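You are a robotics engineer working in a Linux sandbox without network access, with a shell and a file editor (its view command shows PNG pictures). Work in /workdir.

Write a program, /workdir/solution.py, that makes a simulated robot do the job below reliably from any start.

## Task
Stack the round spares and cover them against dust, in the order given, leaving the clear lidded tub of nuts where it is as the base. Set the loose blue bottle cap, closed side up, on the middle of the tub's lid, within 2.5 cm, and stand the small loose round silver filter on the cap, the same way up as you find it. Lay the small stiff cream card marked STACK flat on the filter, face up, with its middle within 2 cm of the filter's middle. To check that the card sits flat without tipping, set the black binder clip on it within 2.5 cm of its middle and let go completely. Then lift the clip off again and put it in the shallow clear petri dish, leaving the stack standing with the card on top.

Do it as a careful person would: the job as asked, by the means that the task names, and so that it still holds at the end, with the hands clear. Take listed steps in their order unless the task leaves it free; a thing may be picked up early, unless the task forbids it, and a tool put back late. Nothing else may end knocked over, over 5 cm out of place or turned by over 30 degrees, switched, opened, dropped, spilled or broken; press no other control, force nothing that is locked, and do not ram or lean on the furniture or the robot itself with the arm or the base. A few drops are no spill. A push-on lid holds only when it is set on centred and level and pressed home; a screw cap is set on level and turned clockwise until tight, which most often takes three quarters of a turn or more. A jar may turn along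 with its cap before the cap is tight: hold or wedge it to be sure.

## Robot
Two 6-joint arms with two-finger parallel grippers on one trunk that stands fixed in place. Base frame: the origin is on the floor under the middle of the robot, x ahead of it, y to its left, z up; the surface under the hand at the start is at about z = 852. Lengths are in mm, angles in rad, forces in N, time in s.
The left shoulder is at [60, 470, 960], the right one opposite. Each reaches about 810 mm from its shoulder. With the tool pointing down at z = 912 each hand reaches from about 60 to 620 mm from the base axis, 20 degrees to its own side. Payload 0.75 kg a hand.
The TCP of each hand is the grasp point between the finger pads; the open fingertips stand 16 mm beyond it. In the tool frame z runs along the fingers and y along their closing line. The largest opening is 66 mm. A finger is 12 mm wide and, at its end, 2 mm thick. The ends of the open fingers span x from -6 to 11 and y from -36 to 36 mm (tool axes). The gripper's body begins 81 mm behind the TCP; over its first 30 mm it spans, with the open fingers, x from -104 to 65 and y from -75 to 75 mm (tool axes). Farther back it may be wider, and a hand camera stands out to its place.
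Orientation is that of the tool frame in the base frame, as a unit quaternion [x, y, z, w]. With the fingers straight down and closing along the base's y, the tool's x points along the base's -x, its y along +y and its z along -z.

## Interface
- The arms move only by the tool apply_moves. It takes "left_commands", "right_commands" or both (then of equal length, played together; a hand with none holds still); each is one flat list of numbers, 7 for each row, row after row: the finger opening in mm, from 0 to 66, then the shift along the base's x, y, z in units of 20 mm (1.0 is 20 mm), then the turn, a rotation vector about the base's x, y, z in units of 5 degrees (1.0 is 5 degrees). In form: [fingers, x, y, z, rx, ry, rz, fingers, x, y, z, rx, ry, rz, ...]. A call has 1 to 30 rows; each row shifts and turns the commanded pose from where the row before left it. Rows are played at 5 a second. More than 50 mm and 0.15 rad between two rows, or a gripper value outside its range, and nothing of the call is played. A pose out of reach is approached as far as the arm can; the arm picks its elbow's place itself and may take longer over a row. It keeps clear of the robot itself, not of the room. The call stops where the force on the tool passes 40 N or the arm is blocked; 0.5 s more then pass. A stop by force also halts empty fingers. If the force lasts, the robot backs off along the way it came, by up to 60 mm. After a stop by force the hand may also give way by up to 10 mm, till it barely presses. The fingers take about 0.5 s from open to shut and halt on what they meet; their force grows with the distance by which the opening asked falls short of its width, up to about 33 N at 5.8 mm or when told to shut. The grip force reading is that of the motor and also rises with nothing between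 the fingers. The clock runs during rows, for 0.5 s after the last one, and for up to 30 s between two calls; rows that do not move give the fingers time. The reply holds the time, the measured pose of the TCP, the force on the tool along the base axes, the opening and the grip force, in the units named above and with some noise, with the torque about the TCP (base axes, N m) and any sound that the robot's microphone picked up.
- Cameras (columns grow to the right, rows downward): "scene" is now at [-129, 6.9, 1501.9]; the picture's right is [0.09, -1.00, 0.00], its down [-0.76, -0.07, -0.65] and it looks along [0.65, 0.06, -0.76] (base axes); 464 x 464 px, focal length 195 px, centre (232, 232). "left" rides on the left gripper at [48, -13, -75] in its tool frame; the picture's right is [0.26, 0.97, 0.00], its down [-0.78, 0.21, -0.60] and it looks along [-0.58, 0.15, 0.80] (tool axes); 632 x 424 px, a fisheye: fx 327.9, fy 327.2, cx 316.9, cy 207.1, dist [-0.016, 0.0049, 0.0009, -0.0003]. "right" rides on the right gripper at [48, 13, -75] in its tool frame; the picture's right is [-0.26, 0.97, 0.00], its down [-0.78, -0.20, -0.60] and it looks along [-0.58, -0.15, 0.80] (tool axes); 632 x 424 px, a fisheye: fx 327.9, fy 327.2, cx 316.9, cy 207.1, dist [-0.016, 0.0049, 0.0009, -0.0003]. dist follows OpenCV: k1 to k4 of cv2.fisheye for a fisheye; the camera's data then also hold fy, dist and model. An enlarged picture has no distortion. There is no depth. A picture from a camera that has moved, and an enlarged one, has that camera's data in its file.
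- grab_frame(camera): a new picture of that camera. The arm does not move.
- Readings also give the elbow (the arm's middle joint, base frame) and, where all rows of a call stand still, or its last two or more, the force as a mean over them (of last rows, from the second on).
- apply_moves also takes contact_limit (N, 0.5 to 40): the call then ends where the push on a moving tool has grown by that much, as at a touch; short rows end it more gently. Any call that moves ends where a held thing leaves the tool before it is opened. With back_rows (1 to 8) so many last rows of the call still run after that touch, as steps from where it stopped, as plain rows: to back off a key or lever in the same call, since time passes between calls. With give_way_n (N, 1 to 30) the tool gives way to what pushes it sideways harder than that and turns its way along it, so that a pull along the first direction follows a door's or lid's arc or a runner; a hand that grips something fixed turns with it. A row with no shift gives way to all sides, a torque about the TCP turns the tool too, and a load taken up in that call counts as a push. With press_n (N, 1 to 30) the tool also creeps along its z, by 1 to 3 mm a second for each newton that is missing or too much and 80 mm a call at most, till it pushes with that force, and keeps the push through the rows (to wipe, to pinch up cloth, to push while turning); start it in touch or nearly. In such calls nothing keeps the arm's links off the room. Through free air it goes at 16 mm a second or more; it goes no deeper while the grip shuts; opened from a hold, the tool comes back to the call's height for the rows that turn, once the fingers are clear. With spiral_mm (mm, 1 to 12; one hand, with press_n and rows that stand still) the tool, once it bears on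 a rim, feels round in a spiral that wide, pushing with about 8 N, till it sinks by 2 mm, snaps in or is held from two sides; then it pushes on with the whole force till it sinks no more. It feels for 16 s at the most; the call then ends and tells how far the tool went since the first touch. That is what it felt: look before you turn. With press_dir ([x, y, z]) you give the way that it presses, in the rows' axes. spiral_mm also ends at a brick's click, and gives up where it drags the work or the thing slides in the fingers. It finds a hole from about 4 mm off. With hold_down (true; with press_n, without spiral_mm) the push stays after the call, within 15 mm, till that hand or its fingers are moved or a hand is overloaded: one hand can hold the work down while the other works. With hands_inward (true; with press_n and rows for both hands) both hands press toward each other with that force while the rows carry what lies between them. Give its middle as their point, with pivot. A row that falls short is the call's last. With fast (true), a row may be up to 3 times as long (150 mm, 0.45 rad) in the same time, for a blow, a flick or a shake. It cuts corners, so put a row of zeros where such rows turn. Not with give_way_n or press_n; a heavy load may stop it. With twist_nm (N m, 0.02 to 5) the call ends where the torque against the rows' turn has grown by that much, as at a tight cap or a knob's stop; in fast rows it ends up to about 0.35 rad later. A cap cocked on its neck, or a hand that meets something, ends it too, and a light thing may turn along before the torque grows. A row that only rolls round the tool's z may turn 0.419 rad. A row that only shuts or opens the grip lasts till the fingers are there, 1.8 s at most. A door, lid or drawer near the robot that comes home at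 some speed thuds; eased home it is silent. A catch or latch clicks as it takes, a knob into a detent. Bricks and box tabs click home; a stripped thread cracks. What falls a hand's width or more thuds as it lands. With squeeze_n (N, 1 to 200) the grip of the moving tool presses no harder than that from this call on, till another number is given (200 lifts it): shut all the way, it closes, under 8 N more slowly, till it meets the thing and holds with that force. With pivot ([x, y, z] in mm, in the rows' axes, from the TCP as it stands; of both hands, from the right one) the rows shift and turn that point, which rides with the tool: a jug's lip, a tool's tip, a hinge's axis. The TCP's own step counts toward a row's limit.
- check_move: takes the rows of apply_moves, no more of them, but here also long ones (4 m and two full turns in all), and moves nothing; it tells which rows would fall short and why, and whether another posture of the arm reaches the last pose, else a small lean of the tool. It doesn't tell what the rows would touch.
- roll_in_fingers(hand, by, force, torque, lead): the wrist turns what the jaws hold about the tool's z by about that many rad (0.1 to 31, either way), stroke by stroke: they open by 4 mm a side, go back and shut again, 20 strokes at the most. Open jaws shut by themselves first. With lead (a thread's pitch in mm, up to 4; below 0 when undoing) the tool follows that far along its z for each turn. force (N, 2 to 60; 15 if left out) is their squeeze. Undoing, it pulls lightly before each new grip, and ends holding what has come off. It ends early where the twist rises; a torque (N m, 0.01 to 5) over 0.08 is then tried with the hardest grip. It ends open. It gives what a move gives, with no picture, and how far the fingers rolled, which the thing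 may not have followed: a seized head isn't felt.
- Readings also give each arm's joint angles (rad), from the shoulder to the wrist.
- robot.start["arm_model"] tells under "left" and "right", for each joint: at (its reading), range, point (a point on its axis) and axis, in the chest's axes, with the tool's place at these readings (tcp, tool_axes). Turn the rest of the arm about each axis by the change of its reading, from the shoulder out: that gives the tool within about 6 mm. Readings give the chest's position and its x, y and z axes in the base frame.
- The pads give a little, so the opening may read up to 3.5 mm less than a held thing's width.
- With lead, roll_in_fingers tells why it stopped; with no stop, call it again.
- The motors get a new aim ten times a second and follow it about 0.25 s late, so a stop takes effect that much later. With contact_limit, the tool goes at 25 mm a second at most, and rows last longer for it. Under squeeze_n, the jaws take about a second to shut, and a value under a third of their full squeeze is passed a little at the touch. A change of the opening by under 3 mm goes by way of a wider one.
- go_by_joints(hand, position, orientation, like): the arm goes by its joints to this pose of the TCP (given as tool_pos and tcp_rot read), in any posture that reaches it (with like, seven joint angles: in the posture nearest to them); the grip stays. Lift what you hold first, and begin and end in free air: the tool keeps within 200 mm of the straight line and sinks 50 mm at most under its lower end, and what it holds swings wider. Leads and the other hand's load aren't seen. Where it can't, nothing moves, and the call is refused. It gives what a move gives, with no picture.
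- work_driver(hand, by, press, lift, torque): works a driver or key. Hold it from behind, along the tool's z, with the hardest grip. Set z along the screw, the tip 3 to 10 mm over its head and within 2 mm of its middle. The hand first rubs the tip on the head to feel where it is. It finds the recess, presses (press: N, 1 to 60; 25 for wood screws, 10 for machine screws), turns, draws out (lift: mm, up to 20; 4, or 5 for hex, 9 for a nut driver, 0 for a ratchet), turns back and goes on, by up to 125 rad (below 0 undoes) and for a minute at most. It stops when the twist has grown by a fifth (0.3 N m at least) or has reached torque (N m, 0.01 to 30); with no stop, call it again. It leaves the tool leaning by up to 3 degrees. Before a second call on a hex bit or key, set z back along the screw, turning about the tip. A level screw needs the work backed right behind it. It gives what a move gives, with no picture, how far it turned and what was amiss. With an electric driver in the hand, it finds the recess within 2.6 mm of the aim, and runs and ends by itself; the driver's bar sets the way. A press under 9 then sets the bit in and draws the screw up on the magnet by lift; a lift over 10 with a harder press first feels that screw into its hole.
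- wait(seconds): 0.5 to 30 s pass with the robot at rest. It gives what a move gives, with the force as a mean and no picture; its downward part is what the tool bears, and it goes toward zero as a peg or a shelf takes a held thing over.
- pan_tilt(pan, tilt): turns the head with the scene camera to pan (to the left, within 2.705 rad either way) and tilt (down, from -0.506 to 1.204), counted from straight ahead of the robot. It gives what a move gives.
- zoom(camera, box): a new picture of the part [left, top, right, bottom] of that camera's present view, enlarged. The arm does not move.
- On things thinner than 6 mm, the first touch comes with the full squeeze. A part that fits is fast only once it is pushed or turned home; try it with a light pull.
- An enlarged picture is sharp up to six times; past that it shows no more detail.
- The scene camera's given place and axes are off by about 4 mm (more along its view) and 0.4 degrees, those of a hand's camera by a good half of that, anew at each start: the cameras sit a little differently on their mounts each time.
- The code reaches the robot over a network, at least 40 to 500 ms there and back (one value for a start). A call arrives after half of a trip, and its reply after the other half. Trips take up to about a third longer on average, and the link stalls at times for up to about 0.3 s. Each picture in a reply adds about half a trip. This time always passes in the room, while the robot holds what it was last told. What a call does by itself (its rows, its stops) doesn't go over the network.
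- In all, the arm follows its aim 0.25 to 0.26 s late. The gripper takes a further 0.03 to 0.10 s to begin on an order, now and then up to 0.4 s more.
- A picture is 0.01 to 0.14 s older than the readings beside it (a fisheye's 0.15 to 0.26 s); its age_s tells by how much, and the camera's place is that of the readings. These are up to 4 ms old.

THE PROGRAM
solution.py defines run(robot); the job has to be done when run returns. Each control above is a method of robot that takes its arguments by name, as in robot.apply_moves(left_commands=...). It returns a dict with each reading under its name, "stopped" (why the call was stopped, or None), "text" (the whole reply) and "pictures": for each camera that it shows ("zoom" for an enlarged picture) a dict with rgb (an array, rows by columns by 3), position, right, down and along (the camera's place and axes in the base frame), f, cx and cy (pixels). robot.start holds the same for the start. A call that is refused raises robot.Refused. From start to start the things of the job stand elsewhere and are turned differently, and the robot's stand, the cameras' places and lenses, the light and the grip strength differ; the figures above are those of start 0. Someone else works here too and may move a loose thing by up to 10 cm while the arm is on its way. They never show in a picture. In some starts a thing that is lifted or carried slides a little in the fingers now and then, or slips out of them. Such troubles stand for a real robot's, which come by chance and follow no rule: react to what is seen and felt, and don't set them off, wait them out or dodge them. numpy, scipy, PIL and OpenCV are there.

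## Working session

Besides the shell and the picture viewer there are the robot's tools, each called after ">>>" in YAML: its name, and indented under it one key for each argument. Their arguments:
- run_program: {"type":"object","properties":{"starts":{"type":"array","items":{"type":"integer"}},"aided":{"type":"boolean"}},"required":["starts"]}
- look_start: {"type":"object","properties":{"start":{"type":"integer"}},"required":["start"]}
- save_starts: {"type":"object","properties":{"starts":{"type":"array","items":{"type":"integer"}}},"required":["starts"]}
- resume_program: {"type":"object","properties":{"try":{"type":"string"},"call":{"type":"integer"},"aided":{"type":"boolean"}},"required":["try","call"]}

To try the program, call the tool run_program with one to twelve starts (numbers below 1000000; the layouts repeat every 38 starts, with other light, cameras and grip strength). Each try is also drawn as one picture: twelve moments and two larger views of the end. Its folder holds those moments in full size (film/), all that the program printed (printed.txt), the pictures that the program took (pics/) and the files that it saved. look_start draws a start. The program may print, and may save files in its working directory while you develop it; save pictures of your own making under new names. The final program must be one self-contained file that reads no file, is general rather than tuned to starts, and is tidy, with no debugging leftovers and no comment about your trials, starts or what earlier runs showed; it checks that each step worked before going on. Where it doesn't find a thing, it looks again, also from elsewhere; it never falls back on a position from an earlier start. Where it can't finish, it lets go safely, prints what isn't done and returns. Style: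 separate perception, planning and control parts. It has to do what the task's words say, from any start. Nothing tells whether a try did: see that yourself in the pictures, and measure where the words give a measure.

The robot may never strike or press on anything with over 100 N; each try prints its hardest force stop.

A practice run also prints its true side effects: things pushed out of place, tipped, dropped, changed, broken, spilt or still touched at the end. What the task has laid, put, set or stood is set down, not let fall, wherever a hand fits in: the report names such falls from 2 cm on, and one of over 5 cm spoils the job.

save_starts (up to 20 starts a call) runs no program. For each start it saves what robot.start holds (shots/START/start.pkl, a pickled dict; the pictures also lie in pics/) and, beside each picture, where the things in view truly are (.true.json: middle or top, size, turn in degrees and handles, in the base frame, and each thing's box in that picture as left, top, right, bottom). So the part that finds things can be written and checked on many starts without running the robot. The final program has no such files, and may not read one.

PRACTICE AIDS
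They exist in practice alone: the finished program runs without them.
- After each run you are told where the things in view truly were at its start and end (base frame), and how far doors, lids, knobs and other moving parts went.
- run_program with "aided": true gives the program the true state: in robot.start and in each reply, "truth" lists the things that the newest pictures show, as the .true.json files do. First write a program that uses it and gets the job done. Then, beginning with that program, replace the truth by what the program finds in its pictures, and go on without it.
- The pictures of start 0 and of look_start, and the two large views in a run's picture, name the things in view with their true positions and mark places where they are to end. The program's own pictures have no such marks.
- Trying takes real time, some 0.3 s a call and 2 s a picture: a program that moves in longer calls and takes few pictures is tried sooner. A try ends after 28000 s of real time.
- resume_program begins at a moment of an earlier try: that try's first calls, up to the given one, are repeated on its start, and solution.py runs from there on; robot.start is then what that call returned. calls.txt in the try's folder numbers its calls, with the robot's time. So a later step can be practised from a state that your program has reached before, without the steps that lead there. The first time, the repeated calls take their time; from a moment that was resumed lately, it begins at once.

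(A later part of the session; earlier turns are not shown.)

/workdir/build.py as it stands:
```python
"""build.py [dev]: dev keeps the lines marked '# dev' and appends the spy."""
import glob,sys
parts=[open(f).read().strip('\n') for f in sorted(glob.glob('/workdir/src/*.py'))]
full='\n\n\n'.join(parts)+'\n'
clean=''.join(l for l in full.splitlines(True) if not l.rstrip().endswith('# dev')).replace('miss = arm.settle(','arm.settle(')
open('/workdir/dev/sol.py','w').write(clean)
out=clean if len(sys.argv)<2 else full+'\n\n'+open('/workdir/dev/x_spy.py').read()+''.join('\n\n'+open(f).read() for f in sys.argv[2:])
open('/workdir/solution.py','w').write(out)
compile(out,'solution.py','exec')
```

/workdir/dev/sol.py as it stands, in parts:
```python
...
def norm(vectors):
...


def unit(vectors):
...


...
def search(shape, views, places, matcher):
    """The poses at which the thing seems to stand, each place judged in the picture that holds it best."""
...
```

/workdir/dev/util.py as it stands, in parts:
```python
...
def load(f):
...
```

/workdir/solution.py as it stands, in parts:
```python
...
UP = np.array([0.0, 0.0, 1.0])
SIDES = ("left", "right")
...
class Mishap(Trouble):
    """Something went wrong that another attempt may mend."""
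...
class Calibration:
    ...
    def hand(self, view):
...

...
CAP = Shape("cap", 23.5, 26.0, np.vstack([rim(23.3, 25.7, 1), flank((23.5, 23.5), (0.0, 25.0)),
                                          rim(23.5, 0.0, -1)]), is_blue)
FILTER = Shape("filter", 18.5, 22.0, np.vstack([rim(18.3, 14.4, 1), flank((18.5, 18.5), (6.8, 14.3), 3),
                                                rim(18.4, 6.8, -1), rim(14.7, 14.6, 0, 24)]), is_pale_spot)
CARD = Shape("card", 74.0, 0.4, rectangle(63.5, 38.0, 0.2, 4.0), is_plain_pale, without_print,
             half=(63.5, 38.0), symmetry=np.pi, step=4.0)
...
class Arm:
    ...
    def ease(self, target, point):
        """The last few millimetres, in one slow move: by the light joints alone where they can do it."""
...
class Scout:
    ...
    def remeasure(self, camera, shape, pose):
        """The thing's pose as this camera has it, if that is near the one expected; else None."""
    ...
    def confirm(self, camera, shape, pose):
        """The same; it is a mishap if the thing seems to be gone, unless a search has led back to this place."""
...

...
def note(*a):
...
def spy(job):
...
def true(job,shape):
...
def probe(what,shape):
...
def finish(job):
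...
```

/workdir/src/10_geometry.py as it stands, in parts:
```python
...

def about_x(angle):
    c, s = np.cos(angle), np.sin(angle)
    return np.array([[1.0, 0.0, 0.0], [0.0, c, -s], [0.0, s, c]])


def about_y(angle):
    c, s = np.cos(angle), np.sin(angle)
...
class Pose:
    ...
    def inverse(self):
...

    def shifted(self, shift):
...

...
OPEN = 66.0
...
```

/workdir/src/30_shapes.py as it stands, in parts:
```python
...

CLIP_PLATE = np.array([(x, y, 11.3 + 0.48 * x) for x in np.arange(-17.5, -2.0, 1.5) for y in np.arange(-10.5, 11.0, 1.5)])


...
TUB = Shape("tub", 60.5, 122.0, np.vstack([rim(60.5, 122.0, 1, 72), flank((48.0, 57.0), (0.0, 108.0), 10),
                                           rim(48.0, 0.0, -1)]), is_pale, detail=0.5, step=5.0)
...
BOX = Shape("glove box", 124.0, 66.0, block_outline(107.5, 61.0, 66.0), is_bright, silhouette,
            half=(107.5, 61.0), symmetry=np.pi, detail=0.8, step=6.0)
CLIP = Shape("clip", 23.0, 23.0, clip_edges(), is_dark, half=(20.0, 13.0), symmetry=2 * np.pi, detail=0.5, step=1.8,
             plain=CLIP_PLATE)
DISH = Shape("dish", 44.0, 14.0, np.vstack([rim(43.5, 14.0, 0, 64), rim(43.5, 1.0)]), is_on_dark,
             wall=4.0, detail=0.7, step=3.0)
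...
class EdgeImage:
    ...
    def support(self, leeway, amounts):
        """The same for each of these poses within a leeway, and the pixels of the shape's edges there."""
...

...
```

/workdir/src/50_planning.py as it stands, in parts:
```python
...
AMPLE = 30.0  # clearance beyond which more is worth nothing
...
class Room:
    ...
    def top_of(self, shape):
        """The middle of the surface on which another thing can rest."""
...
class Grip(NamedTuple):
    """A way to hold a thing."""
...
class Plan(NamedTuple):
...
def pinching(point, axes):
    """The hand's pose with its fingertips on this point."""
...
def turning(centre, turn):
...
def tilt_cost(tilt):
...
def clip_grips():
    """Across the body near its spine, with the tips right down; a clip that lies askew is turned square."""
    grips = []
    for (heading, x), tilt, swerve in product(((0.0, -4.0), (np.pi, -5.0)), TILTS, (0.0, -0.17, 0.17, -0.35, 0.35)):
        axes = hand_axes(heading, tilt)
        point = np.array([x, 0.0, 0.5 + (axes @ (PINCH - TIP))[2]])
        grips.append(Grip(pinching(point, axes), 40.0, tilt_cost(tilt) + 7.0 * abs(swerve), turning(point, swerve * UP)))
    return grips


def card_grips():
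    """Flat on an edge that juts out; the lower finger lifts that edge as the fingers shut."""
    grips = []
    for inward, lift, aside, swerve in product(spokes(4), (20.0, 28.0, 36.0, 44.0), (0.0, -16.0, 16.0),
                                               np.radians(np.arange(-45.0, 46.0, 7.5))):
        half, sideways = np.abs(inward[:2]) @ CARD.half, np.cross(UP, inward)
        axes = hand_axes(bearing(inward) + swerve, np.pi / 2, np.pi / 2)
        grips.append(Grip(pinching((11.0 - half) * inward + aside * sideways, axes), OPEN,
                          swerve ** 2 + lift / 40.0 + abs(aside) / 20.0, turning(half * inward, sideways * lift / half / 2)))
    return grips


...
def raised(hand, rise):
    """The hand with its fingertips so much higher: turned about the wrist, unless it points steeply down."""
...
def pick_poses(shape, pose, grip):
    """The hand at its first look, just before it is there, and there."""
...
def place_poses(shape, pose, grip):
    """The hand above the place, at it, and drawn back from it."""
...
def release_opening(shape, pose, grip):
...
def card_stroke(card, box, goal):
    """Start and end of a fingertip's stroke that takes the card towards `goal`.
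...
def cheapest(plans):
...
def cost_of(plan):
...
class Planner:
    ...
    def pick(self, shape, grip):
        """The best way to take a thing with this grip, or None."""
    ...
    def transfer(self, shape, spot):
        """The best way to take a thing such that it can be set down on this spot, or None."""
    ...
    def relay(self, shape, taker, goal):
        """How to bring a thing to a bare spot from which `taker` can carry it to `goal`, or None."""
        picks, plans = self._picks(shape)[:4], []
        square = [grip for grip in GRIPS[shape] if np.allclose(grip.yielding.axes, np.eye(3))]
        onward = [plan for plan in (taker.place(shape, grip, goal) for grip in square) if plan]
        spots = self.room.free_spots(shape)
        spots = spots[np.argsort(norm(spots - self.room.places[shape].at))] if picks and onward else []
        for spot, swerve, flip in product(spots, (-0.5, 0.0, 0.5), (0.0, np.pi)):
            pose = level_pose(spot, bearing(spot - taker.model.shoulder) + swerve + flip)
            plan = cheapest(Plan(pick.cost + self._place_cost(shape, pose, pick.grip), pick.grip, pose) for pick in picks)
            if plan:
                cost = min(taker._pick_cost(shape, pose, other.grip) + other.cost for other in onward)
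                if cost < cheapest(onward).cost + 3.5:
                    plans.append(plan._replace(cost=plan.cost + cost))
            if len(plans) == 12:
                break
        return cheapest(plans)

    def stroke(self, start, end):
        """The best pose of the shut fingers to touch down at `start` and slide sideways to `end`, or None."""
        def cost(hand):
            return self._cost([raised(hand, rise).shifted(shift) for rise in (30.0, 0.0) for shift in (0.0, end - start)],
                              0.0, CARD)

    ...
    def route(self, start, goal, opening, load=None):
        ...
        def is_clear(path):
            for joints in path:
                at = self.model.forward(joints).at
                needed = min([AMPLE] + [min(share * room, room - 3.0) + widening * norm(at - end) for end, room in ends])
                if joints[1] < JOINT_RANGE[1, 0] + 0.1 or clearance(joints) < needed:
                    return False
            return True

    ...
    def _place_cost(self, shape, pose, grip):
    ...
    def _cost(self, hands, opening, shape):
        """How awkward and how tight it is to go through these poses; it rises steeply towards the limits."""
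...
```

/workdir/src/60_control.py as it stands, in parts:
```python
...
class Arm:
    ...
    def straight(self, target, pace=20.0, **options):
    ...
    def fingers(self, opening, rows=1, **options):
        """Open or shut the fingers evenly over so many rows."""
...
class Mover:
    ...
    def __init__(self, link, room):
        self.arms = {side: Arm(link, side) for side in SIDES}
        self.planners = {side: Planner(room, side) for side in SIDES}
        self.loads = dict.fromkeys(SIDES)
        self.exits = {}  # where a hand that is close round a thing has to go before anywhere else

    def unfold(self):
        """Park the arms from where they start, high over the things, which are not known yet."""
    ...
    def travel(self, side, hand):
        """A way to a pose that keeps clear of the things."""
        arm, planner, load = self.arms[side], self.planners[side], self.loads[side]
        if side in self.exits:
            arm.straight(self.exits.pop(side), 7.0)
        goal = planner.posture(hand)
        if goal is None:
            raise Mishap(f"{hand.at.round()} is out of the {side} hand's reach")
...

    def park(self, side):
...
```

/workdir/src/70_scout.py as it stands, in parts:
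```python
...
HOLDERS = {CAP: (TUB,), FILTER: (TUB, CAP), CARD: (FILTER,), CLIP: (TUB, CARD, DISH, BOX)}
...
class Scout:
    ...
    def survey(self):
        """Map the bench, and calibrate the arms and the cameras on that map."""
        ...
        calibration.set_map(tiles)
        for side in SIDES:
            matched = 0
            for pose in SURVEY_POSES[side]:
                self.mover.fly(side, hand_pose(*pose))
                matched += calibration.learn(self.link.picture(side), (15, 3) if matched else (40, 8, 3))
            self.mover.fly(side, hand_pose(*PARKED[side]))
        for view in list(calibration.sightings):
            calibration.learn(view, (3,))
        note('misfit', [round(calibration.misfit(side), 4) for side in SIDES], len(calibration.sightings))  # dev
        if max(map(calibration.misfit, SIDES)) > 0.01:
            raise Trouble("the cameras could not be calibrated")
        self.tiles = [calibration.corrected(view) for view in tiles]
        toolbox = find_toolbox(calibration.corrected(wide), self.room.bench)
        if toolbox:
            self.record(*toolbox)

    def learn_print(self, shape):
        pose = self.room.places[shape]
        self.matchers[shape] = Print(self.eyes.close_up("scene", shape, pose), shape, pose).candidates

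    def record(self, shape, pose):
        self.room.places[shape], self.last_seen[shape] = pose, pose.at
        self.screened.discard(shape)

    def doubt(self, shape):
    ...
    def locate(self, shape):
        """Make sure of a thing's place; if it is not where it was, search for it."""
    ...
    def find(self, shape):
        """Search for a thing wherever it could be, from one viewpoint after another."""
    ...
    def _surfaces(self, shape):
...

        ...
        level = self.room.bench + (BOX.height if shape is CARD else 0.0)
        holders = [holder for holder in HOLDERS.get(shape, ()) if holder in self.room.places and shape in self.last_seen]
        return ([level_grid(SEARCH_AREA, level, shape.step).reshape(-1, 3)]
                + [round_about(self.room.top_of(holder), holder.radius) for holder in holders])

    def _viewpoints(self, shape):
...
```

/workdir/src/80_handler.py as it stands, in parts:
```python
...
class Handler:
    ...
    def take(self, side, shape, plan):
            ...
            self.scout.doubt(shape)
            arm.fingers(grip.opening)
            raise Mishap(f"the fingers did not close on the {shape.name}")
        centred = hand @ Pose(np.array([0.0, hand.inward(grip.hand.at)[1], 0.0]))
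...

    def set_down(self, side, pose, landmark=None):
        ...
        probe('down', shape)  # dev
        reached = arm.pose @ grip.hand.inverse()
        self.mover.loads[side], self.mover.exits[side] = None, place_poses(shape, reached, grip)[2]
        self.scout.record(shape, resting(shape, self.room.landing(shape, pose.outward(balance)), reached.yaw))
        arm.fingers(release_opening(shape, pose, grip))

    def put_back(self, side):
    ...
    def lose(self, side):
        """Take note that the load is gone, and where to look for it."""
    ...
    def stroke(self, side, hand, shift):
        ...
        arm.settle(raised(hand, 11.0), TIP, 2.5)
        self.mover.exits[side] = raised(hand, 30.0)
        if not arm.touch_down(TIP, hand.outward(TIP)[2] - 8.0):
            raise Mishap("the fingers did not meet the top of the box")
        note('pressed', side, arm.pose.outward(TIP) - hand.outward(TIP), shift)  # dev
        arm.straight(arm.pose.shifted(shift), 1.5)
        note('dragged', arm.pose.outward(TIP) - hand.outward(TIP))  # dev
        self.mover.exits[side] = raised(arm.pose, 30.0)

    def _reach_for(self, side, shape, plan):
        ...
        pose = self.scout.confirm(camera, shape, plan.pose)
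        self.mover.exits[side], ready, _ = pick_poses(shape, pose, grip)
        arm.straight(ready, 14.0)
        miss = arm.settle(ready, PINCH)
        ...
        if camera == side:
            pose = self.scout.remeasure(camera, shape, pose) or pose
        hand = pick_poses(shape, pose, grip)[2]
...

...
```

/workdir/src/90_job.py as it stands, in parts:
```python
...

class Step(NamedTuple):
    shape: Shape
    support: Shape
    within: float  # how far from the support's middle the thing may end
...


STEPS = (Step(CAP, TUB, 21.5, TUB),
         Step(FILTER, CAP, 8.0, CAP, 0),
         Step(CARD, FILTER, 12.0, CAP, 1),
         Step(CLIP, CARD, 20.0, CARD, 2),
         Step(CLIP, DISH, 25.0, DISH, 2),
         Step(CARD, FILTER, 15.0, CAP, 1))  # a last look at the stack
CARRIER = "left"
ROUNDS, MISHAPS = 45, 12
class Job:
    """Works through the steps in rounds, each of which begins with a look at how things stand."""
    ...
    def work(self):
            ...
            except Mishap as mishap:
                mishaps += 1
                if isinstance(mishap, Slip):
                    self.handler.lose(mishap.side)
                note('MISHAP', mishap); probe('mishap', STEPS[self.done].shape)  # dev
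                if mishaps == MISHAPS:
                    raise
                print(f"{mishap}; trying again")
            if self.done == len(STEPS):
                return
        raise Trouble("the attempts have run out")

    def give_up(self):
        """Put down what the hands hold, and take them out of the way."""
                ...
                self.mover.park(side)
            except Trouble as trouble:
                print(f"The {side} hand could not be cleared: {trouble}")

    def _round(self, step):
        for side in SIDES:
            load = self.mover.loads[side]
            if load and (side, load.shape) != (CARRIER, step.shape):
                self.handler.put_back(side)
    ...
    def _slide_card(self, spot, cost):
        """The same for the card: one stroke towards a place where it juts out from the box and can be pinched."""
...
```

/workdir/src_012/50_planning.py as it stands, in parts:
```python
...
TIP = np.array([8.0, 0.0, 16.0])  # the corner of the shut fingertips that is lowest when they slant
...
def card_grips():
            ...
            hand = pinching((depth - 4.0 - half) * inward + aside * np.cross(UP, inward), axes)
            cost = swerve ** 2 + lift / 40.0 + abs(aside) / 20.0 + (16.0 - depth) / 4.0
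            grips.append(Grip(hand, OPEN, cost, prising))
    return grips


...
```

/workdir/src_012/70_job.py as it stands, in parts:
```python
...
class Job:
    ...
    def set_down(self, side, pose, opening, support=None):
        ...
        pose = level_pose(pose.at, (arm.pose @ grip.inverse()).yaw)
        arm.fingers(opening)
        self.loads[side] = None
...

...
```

View /workdir/view/a.png

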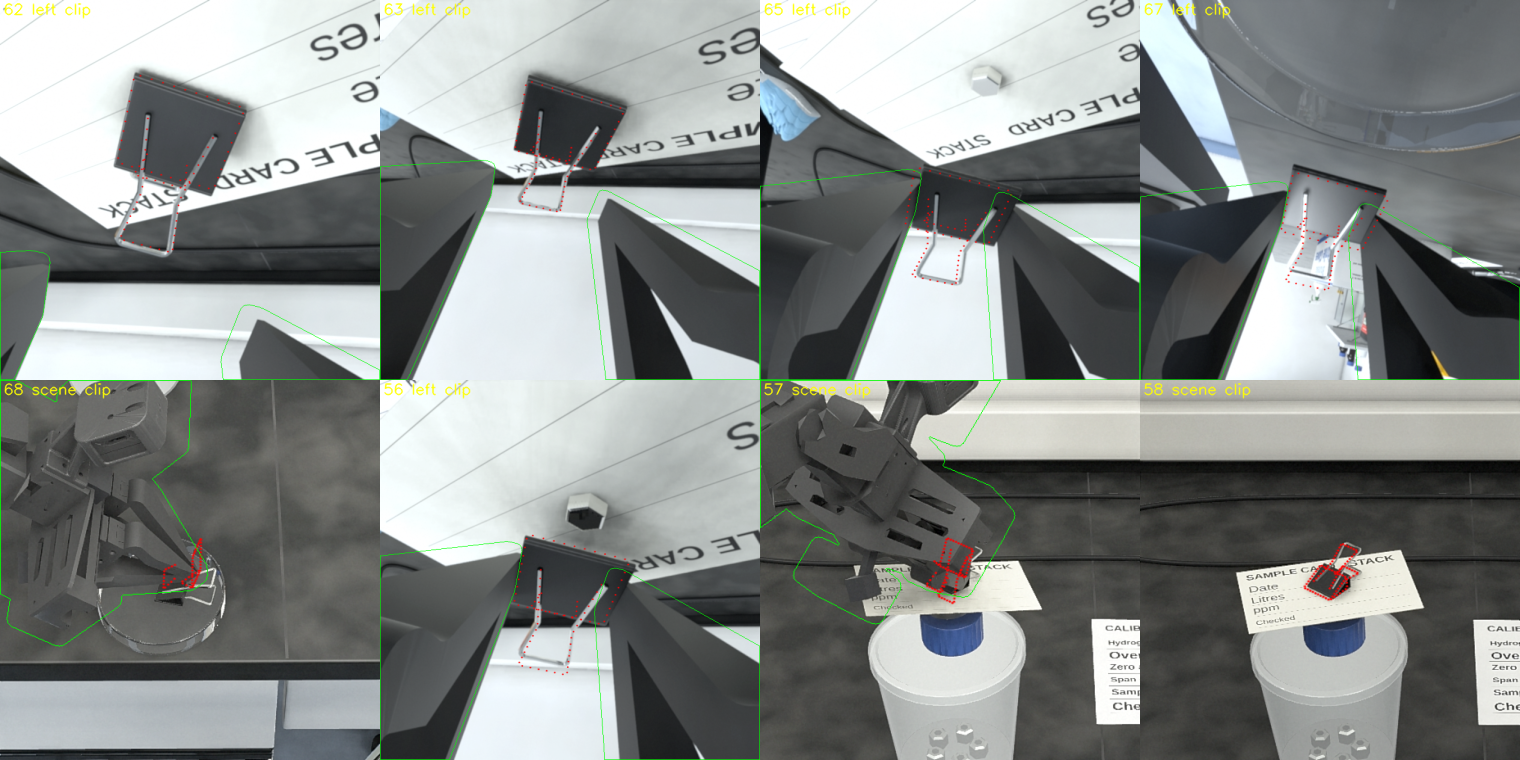

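```bash
cd /workdir/runs && for r in 016_start* 020_start*; do echo "$r $(grep -h 'held \(cap\|filter\|card\)' $r/log.txt | python3 -c "
import sys,re
import numpy as np
o=[]
for l in sys.stdin:
    n=l.split('held ')[1].split()[0]; b=re.findall(r'\[([^\[\]t]*)\]',l); s=np.array(b[0].split(),float); a=np.array(b[1].split(),float)
    o.append('%s%.0f/%.0f'%(n[2],np.linalg.norm(s),np.linalg.norm(a)))
print(' '.join(o))")"; done; tail -25 020_start18/calls.txt | cut -c1-250 | head -14; ls 020_start18
```

```text
016_start11 p2/0 p1/1 p1/0 l2/1 l0/0 l1/0 r3/2 r3/0 r1/0
016_start13 p3/0 p0/0 p0/0 l4/2 l1/2 l1/0 r6/2 r1/1 r3/1
016_start14 p2/1 p1/1 p1/0 l2/1 l1/0 l0/1 r1/1 r4/1 r1/0
016_start16 p2/1 p1/1 p1/0 l0/1 l0/0 l0/0 r1/1 r3/0 r1/0
016_start17 p2/0 p1/0 p1/0 l1/0 l1/0 l0/0 r2/1 r1/1 r1/0
016_start2 p2/0 p1/1 p0/0 l2/1 l2/2 l0/0 r4/1 r4/0 r1/0
016_start21 p1/0 p0/0 p0/0 l1/3 l2/3 l0/0 r3/1 r1/2 r1/0
016_start27 p1/0 p0/0 p0/0 l1/0 l0/0 l0/0 r2/1 r3/0 r0/0
016_start4 p2/1 p3/1 p0/0 l1/1 l1/0 l0/0 r8/1 r8/1 r1/0
016_start5 p2/2 p3/3 p0/0 l2/0 l0/0 l0/0 r18/10 r1/1
016_start7 p2/1 p1/0 p0/0 l2/1 l0/0 l0/1 r2/1 r1/0 r0/0
016_start8 p1/1 p1/0 p1/0 l0/0 l0/0 l0/0 r2/1 r1/1 r1/0
020_start18 p3/0 p1/0 p1/0 l2/1 l0/0 l0/0 r2/1 r1/0 r1/0
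020_start23 p1/1 p1/0 p0/0 l1/0 l0/0 l0/0 r5/1 r4/0 r1/0
020_start26 p1/1 p1/2 p0/0 l6/2 l1/1 l1/0 r1/1 r4/1 r5/0
020_start28 p4/3 p3/4 p0/0 l1/1 l0/0 l0/0 r4/1 r3/1 r0/0
020_start30 p2/0 p1/0 p0/0 l2/0 l1/0 l1/0 r7/1 r2/1 r0/0
020_start31 p2/1 p2/3 p0/0 l1/0 l0/0 l0/0 r4/2 r4/1 r1/0
020_start34 p1/0 p1/1 p0/0 l2/1 l1/1 l0/0 r4/2 r2/0 r3/0
020_start35 p1/1 p0/0 p0/0 l1/0 l1/0 l0/0 r4/1 r0/0 r0/0
020_start37 p1/1 p1/1 p0/0 l1/0 l0/1 l0/1 r2/1 r2/0 r0/0
020_start5 p1/0 p1/0 p0/0 l2/1 l0/0 l2/2 r2/1 r1/0 r1/0
193 352.3 s zoom
194 361.7 s apply_moves
195 361.8 s zoom
196 363.9 s apply_moves
197 365.3 s apply_moves
198 366.5 s apply_moves
199 366.6 s zoom
200 370.9 s apply_moves
201 372.1 s apply_moves
202 373.2 s apply_moves
203 374.6 s apply_moves
204 376.4 s apply_moves
205 378.8 s apply_moves
206 380.8 s apply_moves
calls.txt
film
film.png
log.txt
pics
printed.txt
solution.py
views.pkl
```

```bash
cd /workdir/dev && cat > t36.py <<'E'
from t9 import *
import re
rows=[]
for run in sorted(glob.glob('../runs/01[56]_start*')+glob.glob('../runs/020_start*')):
    L=open(run+'/log.txt').read().splitlines(); d=load(run+'/views.pkl')['looks']
    for i,l in enumerate(L):
        if '] dipped' in l:
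            v=int(re.search(r'v(\d+)\]',l).group(1)); k=d[v]; side=k['view'].camera
            h=k['hand'][side]; miss=np.array(re.findall(r'\[([^\[\]t]*)\]',l)[0].split(),float)
            hd=unit(h.axes[:,2]*[1,1,0]); tilt=np.degrees(np.arccos(-h.axes[2,2]))
            mouth=hd@k['pose'].axes[:,0]>0
            nxt=' '.join(L[i+1:i+5]); held=[x for x in L[i+1:i+6] if 'held clip' in x]
            s=a=np.zeros(3)
            if held: s,a=[np.array(b.split(),float) for b in re.findall(r'\[([^\[\]t]*)\]',held[0])[:2]]
            rows.append((run[8:],'card' if k['pose'].at[2]>1000 else 'bench','from mouth' if mouth else 'from spine',round(tilt),round(miss@hd,1),round(miss[2],1),'held',round(s@hd,1),round(s[2],1),round(a[1]),'SLIP' if 'lost' in nxt else ''))
for r in sorted(rows,key=lambda r:(r[1],r[2],r[4])): 
    if r[1]=='card' or abs(r[9])>4: print(*r)
E
python3 t36.py
```

```text
020_start18 bench from mouth 48 -1.9 -0.4 held 9.3 -0.5 -6 
020_start34 bench from spine 48 -2.7 0.1 held 7.2 0.4 -8 
015_start27 bench from spine 52 -1.4 0.3 held 0.7 0.7 -5 
016_start2 bench from spine 23 -1.0 -0.8 held 4.2 -3.7 6 
020_start31 bench from spine 46 -0.1 0.4 held 9.8 -3.5 -7 
020_start5 card from mouth 47 -3.7 -1.0 held 0.0 0.0 0 SLIP
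015_start3 card from mouth 48 -3.1 -1.1 held -5.8 -0.0 0 
020_start30 card from mouth 48 -2.4 -0.7 held -2.5 1.8 0 
016_start11 card from mouth 52 -2.2 -0.6 held 1.4 0.1 0 
020_start5 card from mouth 49 -2.1 -1.9 held -4.2 -0.1 -1 
020_start35 card from mouth 48 -1.9 -1.9 held -1.7 1.9 -9 
016_start16 card from mouth 52 -1.7 -1.0 held -3.7 -0.4 -1 
020_start23 card from mouth 48 -1.7 -0.8 held 1.4 0.2 0 
016_start17 card from mouth 46 -1.6 -0.8 held -1.5 -0.1 0 
015_start10 card from mouth 52 -1.4 -2.0 held -4.4 0.4 -3 
016_start21 card from mouth 56 -1.4 -0.7 held -3.1 -0.2 0 
015_start25 card from mouth 47 -1.3 -1.1 held -4.1 0.9 -2 
015_start33 card from mouth 48 -1.1 -0.3 held -4.5 0.5 -1 
016_start13 card from mouth 52 -1.1 -0.7 held -3.1 1.0 -2 
020_start18 card from mouth 48 -1.1 -2.1 held -3.3 0.5 0 
015_start13 card from mouth 52 -0.9 -1.4 held -4.2 0.5 -2 
015_start6 card from mouth 52 -0.7 -0.8 held -0.9 -1.4 0 
015_start19 card from mouth 56 -0.0 -0.1 held -1.1 0.0 0 
020_start34 card from spine 48 -3.7 0.9 held -1.7 -2.6 0 
016_start2 card from spine 48 -3.6 -0.1 held 0.0 0.0 0 SLIP
016_start7 card from spine 53 -3.3 -1.3 held -5.8 1.2 -1 
016_start2 card from spine 48 -2.9 -1.5 held -5.4 1.0 -1 
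020_start28 card from spine 47 -2.7 2.5 held -1.7 -0.8 -1 
016_start4 card from spine 48 -2.6 2.8 held 0.6 -0.2 0 
020_start26 card from spine 53 -2.6 -0.8 held 0.4 -0.2 0 
015_start29 card from spine 48 -2.5 1.4 held -2.4 -1.1 0 
016_start14 card from spine 47 -2.1 -1.0 held 0.3 0.4 -2 
020_start37 card from spine 48 -2.1 -1.6 held 0.3 -0.4 0 
020_start31 card from spine 48 -2.0 -0.4 held 0.8 -0.9 0 
015_start27 card from spine 52 -1.9 -1.0 held 3.1 0.2 -2 
016_start27 card from spine 56 -1.8 -0.8 held 0.1 -0.4 0 
015_start20 card from spine 47 -0.9 -0.7 held -0.2 1.1 -3 
015_start1 card from spine 52 -0.5 -1.2 held 0.4 -0.7 0 
016_start8 card from spine 47 0.4 -0.5 held 3.1 1.4 -7 
```

```bash
cd /workdir/runs && for f in 01[456]_start*/log.txt 020*/log.txt; do grep -B1 "eased" $f | grep "close" | awk -v f=$f '{print $5,$6,f}'; done | sort -k2,2n | head -8; for f in 01[456]_start*/log.txt 020*/log.txt; do grep "close " $f | awk -v f=$f '{print $5,$6,f}'; done | sort -k2,2n | head -40 | tr '\n' ';'; echo; for f in 01[456]_start*/log.txt 020*/log.txt; do grep "held " $f | awk -v f=$f '{print $5,$6,f}'; done | sort -k2,2n | head -14 | tr '\n' ';'
```

```text
clip 0.04 020_start35/log.txt
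clip 0.32 014_start21/log.txt
clip 0.41 015_start13/log.txt
clip 0.43 016_start21/log.txt
clip 0.43 016_start4/log.txt
cap 0.44 016_start11/log.txt
clip 0.44 020_start28/log.txt
filter 0.44 016_start4/log.txt
the fingers 015_start13/log.txt;the fingers 020_start35/log.txt;clip 0.02 016_start11/log.txt;filter 0.03 015_start1/log.txt;clip 0.04 020_start35/log.txt;filter 0.04 014_start53/log.txt;filter 0.04 015_start2/log.txt;filter 0.08 016_start21/log.txt;clip 0.32 014_start21/log.txt;clip 0.32 015_start13/log.txt;tub 0.37 015_start33/log.txt;cap 0.40 016_start14/log.txt;cap 0.41 016_start4/log.txt;card 0.41 020_start18/log.txt;clip 0.41 015_start13/log.txt;clip 0.41 015_start29/log.txt;clip 0.41 016_start27/log.txt;cap 0.42 016_start4/log.txt;clip 0.43 015_start27/log.txt;clip 0.43 016_start21/log.txt;clip 0.43 016_start4/log.txt;cap 0.44 015_start27/log.txt;cap 0.44 015_start29/log.txt;cap 0.44 016_start11/log.txt;cap 0.44 020_start18/log.txt;clip 0.44 020_start28/log.txt;dish 0.44 015_start10/log.txt;filter 0.44 016_start4/log.txt;tub 0.44 020_start31/log.txt;cap 0.45 014_start1/log.txt;cap 0.45 020_start31/log.txt;clip 0.45 016_start2/log.txt;clip 0.45 016_start7/log.txt;clip 0.45 020_start37/log.txt;dish 0.45 016_start11/log.txt;dish 0.45 016_start16/log.txt;cap 0.46 014_start12/log.txt;cap 0.46 015_start10/log.txt;cap 0.46 015_start29/log.txt;cap 0.46 015_start6/log.txt;
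the left 014_start7/log.txt;the left 015_start27/log.txt;the left 015_start29/log.txt;clip 0.01 015_start27/log.txt;card 0.12 014_start7/log.txt;card 0.14 014_start2/log.txt;card 0.14 016_start5/log.txt;filter 0.14 015_start29/log.txt;card 0.17 014_start7/log.txt;card 0.23 014_start2/log.txt;clip 0.28 014_start7/log.txt;clip 0.29 014_start7/log.txt;filter 0.37 016_start21/log.txt;clip 0.38 014_start21/log.txt;
```

```bash
cd /workdir && python3 - <<'E'
def sub(f,a,b):
    s=open(f).read(); assert s.count(a)==1,(f,a,s.count(a)); open(f,'w').write(s.replace(a,b))
f='src/80_handler.py'
sub(f,"pose = self.scout.remeasure(camera, shape, pose) or pose","pose = self.scout.confirm(camera, shape, pose)")
sub(f,'''top of the box")
''','''top of the box")
        arm.ease(raised(arm.pose, -2.0), TIP)
''')
sub('src/50_planning.py',"((0.0, -4.0), (np.pi, -5.0))","((0.0, -0.5), (np.pi, -8.5))")
f='src/90_job.py'
sub(f,"Step(CARD, FILTER, 12.0, CAP, 1)","Step(CARD, FILTER, 18.0, CAP, 1)")
sub(f,"Step(CARD, FILTER, 15.0, CAP, 1)","Step(CARD, FILTER, 18.0, CAP, 1)")
E
python3 build.py; sed -n 60,201p src/20_calibration.py; awk 'length>120{print FILENAME": "FNR": "length}' solution.py; python3 - <<'E'
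import ast,re
s=open('/workdir/solution.py').read(); t=ast.parse(s)
names=set()
for n in ast.walk(t):
    if isinstance(n,(ast.FunctionDef,ast.ClassDef)): names.add(n.name)
    if isinstance(n,ast.alias): names.add(n.asname or n.name)
    if isinstance(n,ast.Name) and isinstance(n.ctx,ast.Store): names.add(n.id)
    if isinstance(n,ast.Attribute) and isinstance(n.ctx,ast.Store): names.add(n.attr)
    if isinstance(n,ast.arg): names.add(n.arg)
print([n for n in sorted(names) if len(re.findall(r'\b'+n+r'\b',s))<2], len(s.splitlines()))
E
```

```text
def bench_map(tiles):
    """One pattern of the whole bench from the scene camera's enlarged tiles."""
    total, weights = 0.0, 1e-6
    for tile in tiles:
        pattern, valid = bench_pattern(tile, BENCH_GRID)
        weight = np.minimum(cv2.distanceTransform(valid.astype(np.uint8), cv2.DIST_L2, 3), 20.0)
        total, weights = total + pattern * weight, weights + weight
    return (total / weights).astype(np.float32)


def peak_offset(before, peak, after):
    return 0.5 * (before - after) / np.minimum(before - 2 * peak + after, -1e-9)


def match_patterns(pattern, valid, reference, reach, half=9):
    """Grid cells of `pattern` and the cells of `reference` that show the same spot."""
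    reference = np.pad(reference, reach)
    stride = 5 if reach < 20 else 8
    filled = cv2.blur(valid.astype(np.float32), (2 * half + 1,) * 2, borderType=cv2.BORDER_CONSTANT)
    pairs = []
    for i, j in stride * np.argwhere(filled[::stride, ::stride] > 0.85):
        patch = pattern[max(i - half, 0):i + half + 1, max(j - half, 0):j + half + 1]
        if patch.shape != (2 * half + 1,) * 2 or patch.std() < 0.008:
            continue
        window = reference[i - half:i + half + 2 * reach + 1, j - half:j + half + 2 * reach + 1]
        score = cv2.matchTemplate(window, patch, cv2.TM_CCOEFF_NORMED)
        a, b = np.unravel_index(score.argmax(), score.shape)
        if score[a, b] > 0.65 and 0 < min(a, b) and max(a, b) < 2 * reach:
            pairs.append([i, j, i + a - reach + peak_offset(*score[a - 1:a + 2, b]),
                          j + b - reach + peak_offset(*score[a, b - 1:b + 2])])
    if len(pairs) < 25:
        return None
    pairs = np.array(pairs, np.float32)
    agree = cv2.findHomography(pairs[:, :2].copy(), pairs[:, 2:].copy(), cv2.RANSAC,
                               0.7 if reach < 5 else 2.0)[1]
    if agree is None or agree.sum() < max(25, 0.3 * len(pairs)):
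        return None
    return pairs[agree.ravel() > 0]


class Calibration:
    """Joint offsets, camera mounts, arm bases and bench height that make all cameras agree."""

    ARM_SPREAD = np.r_[0.03, 0.015, 0.015, 0.06, 0.06, 0.06, [2.5] * 3, [0.004] * 3, 15.0, 15.0, 3.0]
    SPREAD = np.r_[ARM_SPREAD, ARM_SPREAD, [5.0] * 3, [0.007] * 3, 1.0]
    PART = {"left": slice(0, 15), "right": slice(15, 30), "scene": slice(30, 36)}

    def __init__(self, mounts):
        self.mounts = mounts
        self.errors = np.zeros(len(self.SPREAD))
        self.scene_pose = None
        self.reference = None
        self.sightings = {}
        self.matched = np.zeros(BENCH_GRID.shape[:2], np.float32)

    def set_map(self, tiles):
        self.scene_pose = tiles[0].pose
        self.reference = bench_map(tiles)

    @property
    def bench(self):
        return BENCH_Z + self.errors[-1]

    def offsets(self, side):
        return self.errors[self.PART[side]][:6]

    def kinematics(self, side):
        return replace(NOMINAL[side], shoulder=NOMINAL[side].shoulder + self.errors[self.PART[side]][12:])

    def hand(self, view):
        return self.kinematics(view.camera).forward(view.motors + self.offsets(view.camera))

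    def corrected(self, view):
        view = replace(view, pose=self._camera(view.camera, view.motors, self.errors))
        return view if view.camera == "scene" else view.behind(finger_parts(self.hand(view), view.opening), 0.015)

    def learn(self, view, reaches):
        """Match a hand camera's picture to the map, ever more narrowly; tell if that worked."""
        before = self.errors
        for reach in reaches:
            sighting = self._sight(self.corrected(view), reach)
            if sighting is None:
                self.sightings.pop(view, None)
                self.errors = before
                return False
            self.sightings[view] = sighting
            self._solve()
        return True

    def bare_spots(self):
        """Spots round which the cameras have seen the bench's own pattern and nothing on it."""
        bare = cv2.boxFilter(self.matched, -1, (25, 25), normalize=False) >= 21
        return self._spots(unit(self.scene_pose.inward(BENCH_GRID[::15, ::15][bare[::15, ::15]])), self.errors)

    def misfit(self, side):
        """The angle by which this hand's pictures typically still disagree with the map."""
        misses = [norm(self._miss(view, self.errors)) for view in self.sightings if view.camera == side]
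        return np.median(np.concatenate(misses)) if misses else np.inf

    def _camera(self, camera, motors, errors):
        part = errors[self.PART[camera]]
        if camera == "scene":
            return self.scene_pose.nudged(part)
        hand = NOMINAL[camera].forward(motors + part[:6]).shifted(part[12:])
        return hand @ self.mounts[camera].nudged(part[6:12])

    def _spots(self, scene_rays, errors):
        scene = self._camera("scene", None, errors)
        return meet_level(scene.at, scene_rays @ scene.axes.T, BENCH_Z + errors[-1])

    def _sight(self, view, reach):
        """Rays of the hand camera and of the scene camera to the same spots, in their own axes."""
        def scene_rays(cells):
            spots = BENCH_GRID[0, 0] + CELL * np.concatenate([cells, 0 * cells[..., :1]], -1)
            return unit(self.scene_pose.inward(spots))

        grid = self._spots(unit(self.scene_pose.inward(BENCH_GRID)), self.errors)
        pairs = match_patterns(*bench_pattern(view, grid), self.reference, reach)
        if pairs is None:
            return None
        if reach < 5:
            self.matched[tuple(pairs[:, :2].astype(int).T)] = 1.0
        pairs = pairs[np.linspace(0, len(pairs) - 1, min(len(pairs), 120)).astype(int)].astype(float)
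        own = unit(view.pose.inward(self._spots(scene_rays(pairs[:, :2]), self.errors)))
        return own, scene_rays(pairs[:, 2:])

    def _miss(self, view, errors):
        own, scene_rays = self.sightings[view]
        camera = self._camera(view.camera, view.motors, errors)
        return unit(camera.inward(self._spots(scene_rays, errors))) - own

    def _solve(self):
        def misses(scaled):
            errors = scaled * self.SPREAD
            rays = np.concatenate([self._miss(view, errors) for view in self.sightings])
            rays = rays / (1 + (norm(rays)[:, None] / 0.004) ** 2) ** 0.25
            return np.r_[rays.ravel() / 0.004, scaled]

        self.errors = least_squares(misses, self.errors / self.SPREAD, method="lm",
                                    xtol=1e-4, ftol=1e-5).x * self.SPREAD
solution.py: 575: 122
solution.py: 1092: 121
solution.py: 1104: 125
solution.py: 1265: 122
solution.py: 1277: 122
solution.py: 1302: 121
solution.py: 1789: 121
['__matmul__', 'about_x'] 2096
```

```bash
cd /workdir && python3 - <<'E'
def sub(f,a,b):
    s=open(f).read(); assert s.count(a)==1,(f,a,s.count(a)); open(f,'w').write(s.replace(a,b))
f='src/10_geometry.py'
sub(f,'''def about_x(angle):
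    c, s = np.cos(angle), np.sin(angle)
    return np.array([[1.0, 0.0, 0.0], [0.0, c, -s], [0.0, s, c]])


''','')
f='src/30_shapes.py'
sub(f,"CLIP_PLATE = np.array([(x, y, 11.3 + 0.48 * x) for x in np.arange(-17.5, -2.0, 1.5) for y in np.arange(-10.5, 11.0, 1.5)])",
"CLIP_PLATE = np.array([(x, y, 11.3 + 0.48 * x)\n                       for x in np.arange(-17.5, -2.0, 1.5) for y in np.arange(-10.5, 11.0, 1.5)])")
f='src/50_planning.py'
sub(f,"        grips.append(Grip(pinching(point, axes), 40.0, tilt_cost(tilt) + 7.0 * abs(swerve), turning(point, swerve * UP)))",
"        cost = tilt_cost(tilt) + 7.0 * abs(swerve)\n        grips.append(Grip(pinching(point, axes), 40.0, cost, turning(point, swerve * UP)))")
sub(f,'''        grips.append(Grip(pinching((11.0 - half) * inward + aside * sideways, axes), OPEN,
                          swerve ** 2 + lift / 40.0 + abs(aside) / 20.0, turning(half * inward, sideways * lift / half / 2)))''',
'''        cost = swerve ** 2 + lift / 40.0 + abs(aside) / 20.0
        grips.append(Grip(pinching((11.0 - half) * inward + aside * sideways, axes), OPEN, cost,
                          turning(half * inward, sideways * lift / half / 2)))''')
sub(f,"            plan = cheapest(Plan(pick.cost + self._place_cost(shape, pose, pick.grip), pick.grip, pose) for pick in picks)",
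"            plan = cheapest(Plan(pick.cost + self._place_cost(shape, pose, pick.grip), pick.grip, pose)\n                            for pick in picks)")
sub(f,'''            return self._cost([raised(hand, rise).shifted(shift) for rise in (30.0, 0.0) for shift in (0.0, end - start)],
                              0.0, CARD)''','''            corners = [raised(hand, rise).shifted(shift) for rise in (30.0, 0.0) for shift in (0.0, end - start)]
            return self._cost(corners, 0.0, CARD)''')
sub(f,'''                needed = min([AMPLE] + [min(share * room, room - 3.0) + widening * norm(at - end) for end, room in ends])
''','''                needed = min(AMPLE, *(min(share * room, room - 3.0) + widening * norm(at - end) for end, room in ends))
''')
f='src/70_scout.py'
sub(f,'''        holders = [holder for holder in HOLDERS.get(shape, ()) if holder in self.room.places and shape in self.last_seen]
''','''        holders = HOLDERS.get(shape, ()) if shape in self.last_seen else ()
''')
sub(f,"for holder in holders])","for holder in holders\n                   if holder in self.room.places])")
f='src/60_control.py'
sub(f,"        self.exits = {}  # where a hand that is close round a thing has to go before anywhere else","        self.exits = {}  # for a hand that is close by a thing: the opening and the pose that it has to take first")
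sub(f,'''            arm.straight(self.exits.pop(side), 7.0)
''','''            opening, outside = self.exits.pop(side)
            if arm.width < opening - 4.0:
                arm.fingers(opening)
            arm.straight(outside, 7.0)
''')
f='src/80_handler.py'
sub(f,'''            arm.fingers(grip.opening)
            raise Mishap(f"the fingers did''','''            raise Mishap(f"the fingers did''')
sub(f,'''        reached = arm.pose @ grip.hand.inverse()
        self.mover.loads[side], self.mover.exits[side] = None, place_poses(shape, reached, grip)[2]
''','''        reached, opening = arm.pose @ grip.hand.inverse(), release_opening(shape, pose, grip)
        self.mover.loads[side], self.mover.exits[side] = None, (opening, place_poses(shape, reached, grip)[2])
''')
sub(f,"        arm.fingers(release_opening(shape, pose, grip))","        arm.fingers(opening)")
sub(f,"self.mover.exits[side] = raised(hand, 30.0)","self.mover.exits[side] = 0.0, raised(hand, 30.0)")
sub(f,"self.mover.exits[side] = raised(arm.pose, 30.0)","self.mover.exits[side] = 0.0, raised(arm.pose, 30.0)")
sub(f,'''        self.mover.exits[side], ready, _ = pick_poses(shape, pose, grip)
''','''        outside, ready, _ = pick_poses(shape, pose, grip)
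        self.mover.exits[side] = grip.opening, outside
''')
f='src/90_job.py'
sub(f,'''class Step(NamedTuple):
''','''class Step(NamedTuple):
    words: str
''')
s=open(f).read(); a=s.index('STEPS = ('); b=s.index('CARRIER =')
s=s[:a]+'''STEPS = (Step("set the cap on the tub's lid", CAP, TUB, 21.5, TUB),
         Step("stand the filter on the cap", FILTER, CAP, 8.0, CAP, 0),
         Step("lay the card on the filter", CARD, FILTER, 18.0, CAP, 1),
         Step("set the clip on the card and let go", CLIP, CARD, 20.0, CARD, 2),
         Step("put the clip in the dish", CLIP, DISH, 25.0, DISH, 2),
         Step("leave the stack standing with the card on top", CARD, FILTER, 18.0, CAP, 1))
'''+s[b:]
open(f,'w').write(s)
sub(f,'''        for side in SIDES:
            try:
                if self.mover.loads[side]:
                    self.handler.put_back(side)
                self.mover.park(side)
            except Trouble as trouble:
                print(f"The {side} hand could not be cleared: {trouble}")

    def _round(self, step):
        for side in SIDES:
            load = self.mover.loads[side]
            if load and (side, load.shape) != (CARRIER, step.shape):
                self.handler.put_back(side)
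            self.mover.park(side)
''','''        for side in SIDES:
            for _ in range(3):
                try:
                    self._clear(side)
                    break
                except Trouble as trouble:
                    self._take_note(trouble)

    def _take_note(self, trouble):
        print(f"Trouble: {trouble}")
        if isinstance(trouble, Slip):
            self.handler.lose(trouble.side)

    def _clear(self, side, keep=None):
        """Park a hand, after it has put back what it holds, unless that is to be kept."""
        load = self.mover.loads[side]
        if load and load.shape is not keep:
            self.handler.put_back(side)
        self.mover.park(side)

    def _round(self, step):
        for side in SIDES:
            self._clear(side, step.shape if side == CARRIER else None)
''')
sub(f,'''                mishaps += 1
                if isinstance(mishap, Slip):
                    self.handler.lose(mishap.side)
                note('MISHAP', mishap); probe('mishap', STEPS[self.done].shape)  # dev
                if mishaps == MISHAPS:
                    raise
                print(f"{mishap}; trying again")
            if self.done == len(STEPS):
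                return
''','''                mishaps += 1
                self._take_note(mishap)
                note('MISHAP', mishap); probe('mishap', STEPS[self.done].shape)  # dev
            if self.done == len(STEPS):
                return
            if mishaps == MISHAPS:
                break
''')
sub(f,'''    except Trouble as trouble:
        print(f"Stopped: {trouble}")
        note('TROUBLE', trouble)  # dev
        job.give_up()
        for step in STEPS[job.done:-1] or STEPS[-1:]:
            print(f"Not done: the {step.shape.name} on the {step.support.name}")
''','''    except Exception as trouble:  # whatever it is, the hands must not be left holding anything
        print(f"Stopped: {trouble}")
        import traceback; note('TROUBLE', traceback.format_exc())  # dev
        job.give_up()
        for step in STEPS[job.done:]:
            print(f"Not done: {step.words}")
''')
E
python3 build.py;  awk 'length>120{print FILENAME": "FNR": "length}' solution.py; cat > dev/x7.py <<'E'
def run(robot):
    job=Job(robot); spy(job)
    try:
        job.mover.unfold(); job.scout.survey()
        for shape in (TUB, CAP, FILTER, DISH, CARD, BOX, CLIP): job.scout.locate(shape)
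        job.scout.learn_print(CARD)
        for shape in (CAP,CARD,FILTER):
            before=job.room.places[shape]
            plan=job.mover.planners['left'].transfer(shape,job.room.top_of(TUB)+[0,0,48.*(shape is CARD)])
            if plan is None: continue
            job.handler.take('left',shape,plan); job.mover.park('left')
            job.give_up(); job.scout.locate(shape); probe('back',shape)
            note('BACK',shape.name,job.room.places[shape].at-before.at)
        # push the card to the far end of the box, then let the job fetch it back
        for k in range(3):
            card,box=job.room.places[CARD],job.room.places[BOX]
            d=np.array([0,-1.,0]); goal=card.shifted(d*min(50,(card.at-box.at)[1]+44))
            if norm(goal.at-card.at)<4: break
            start,end=card_stroke(card,box,goal)
            plans={s:p.stroke(start,end) for s,p in job.mover.planners.items()}; side=min(SIDES,key=lambda s:cost_of(plans[s]))
            job.handler.stroke(side,plans[side].pose,end-start); job.mover.park(side); job.scout.find(CARD); job.scout.find(BOX); probe('slid',CARD); note(true(job,BOX))
        for k in range(5):
            if not job._slide_card(job.room.top_of(TUB)+[0,0,48.], cost_of(job.mover.planners['left'].transfer(CARD,job.room.top_of(TUB)+[0,0,48.]))): break
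    finally: finish(job); print(''.join(l[:170].rstrip()+'\n' for l in open('log.txt') if any(w in l for w in ('BACK','TRUE back','slid ','pressed','dragged','] ([','held'))))
E
python3 build.py dev dev/x7.py
```

```text
(no output)
```

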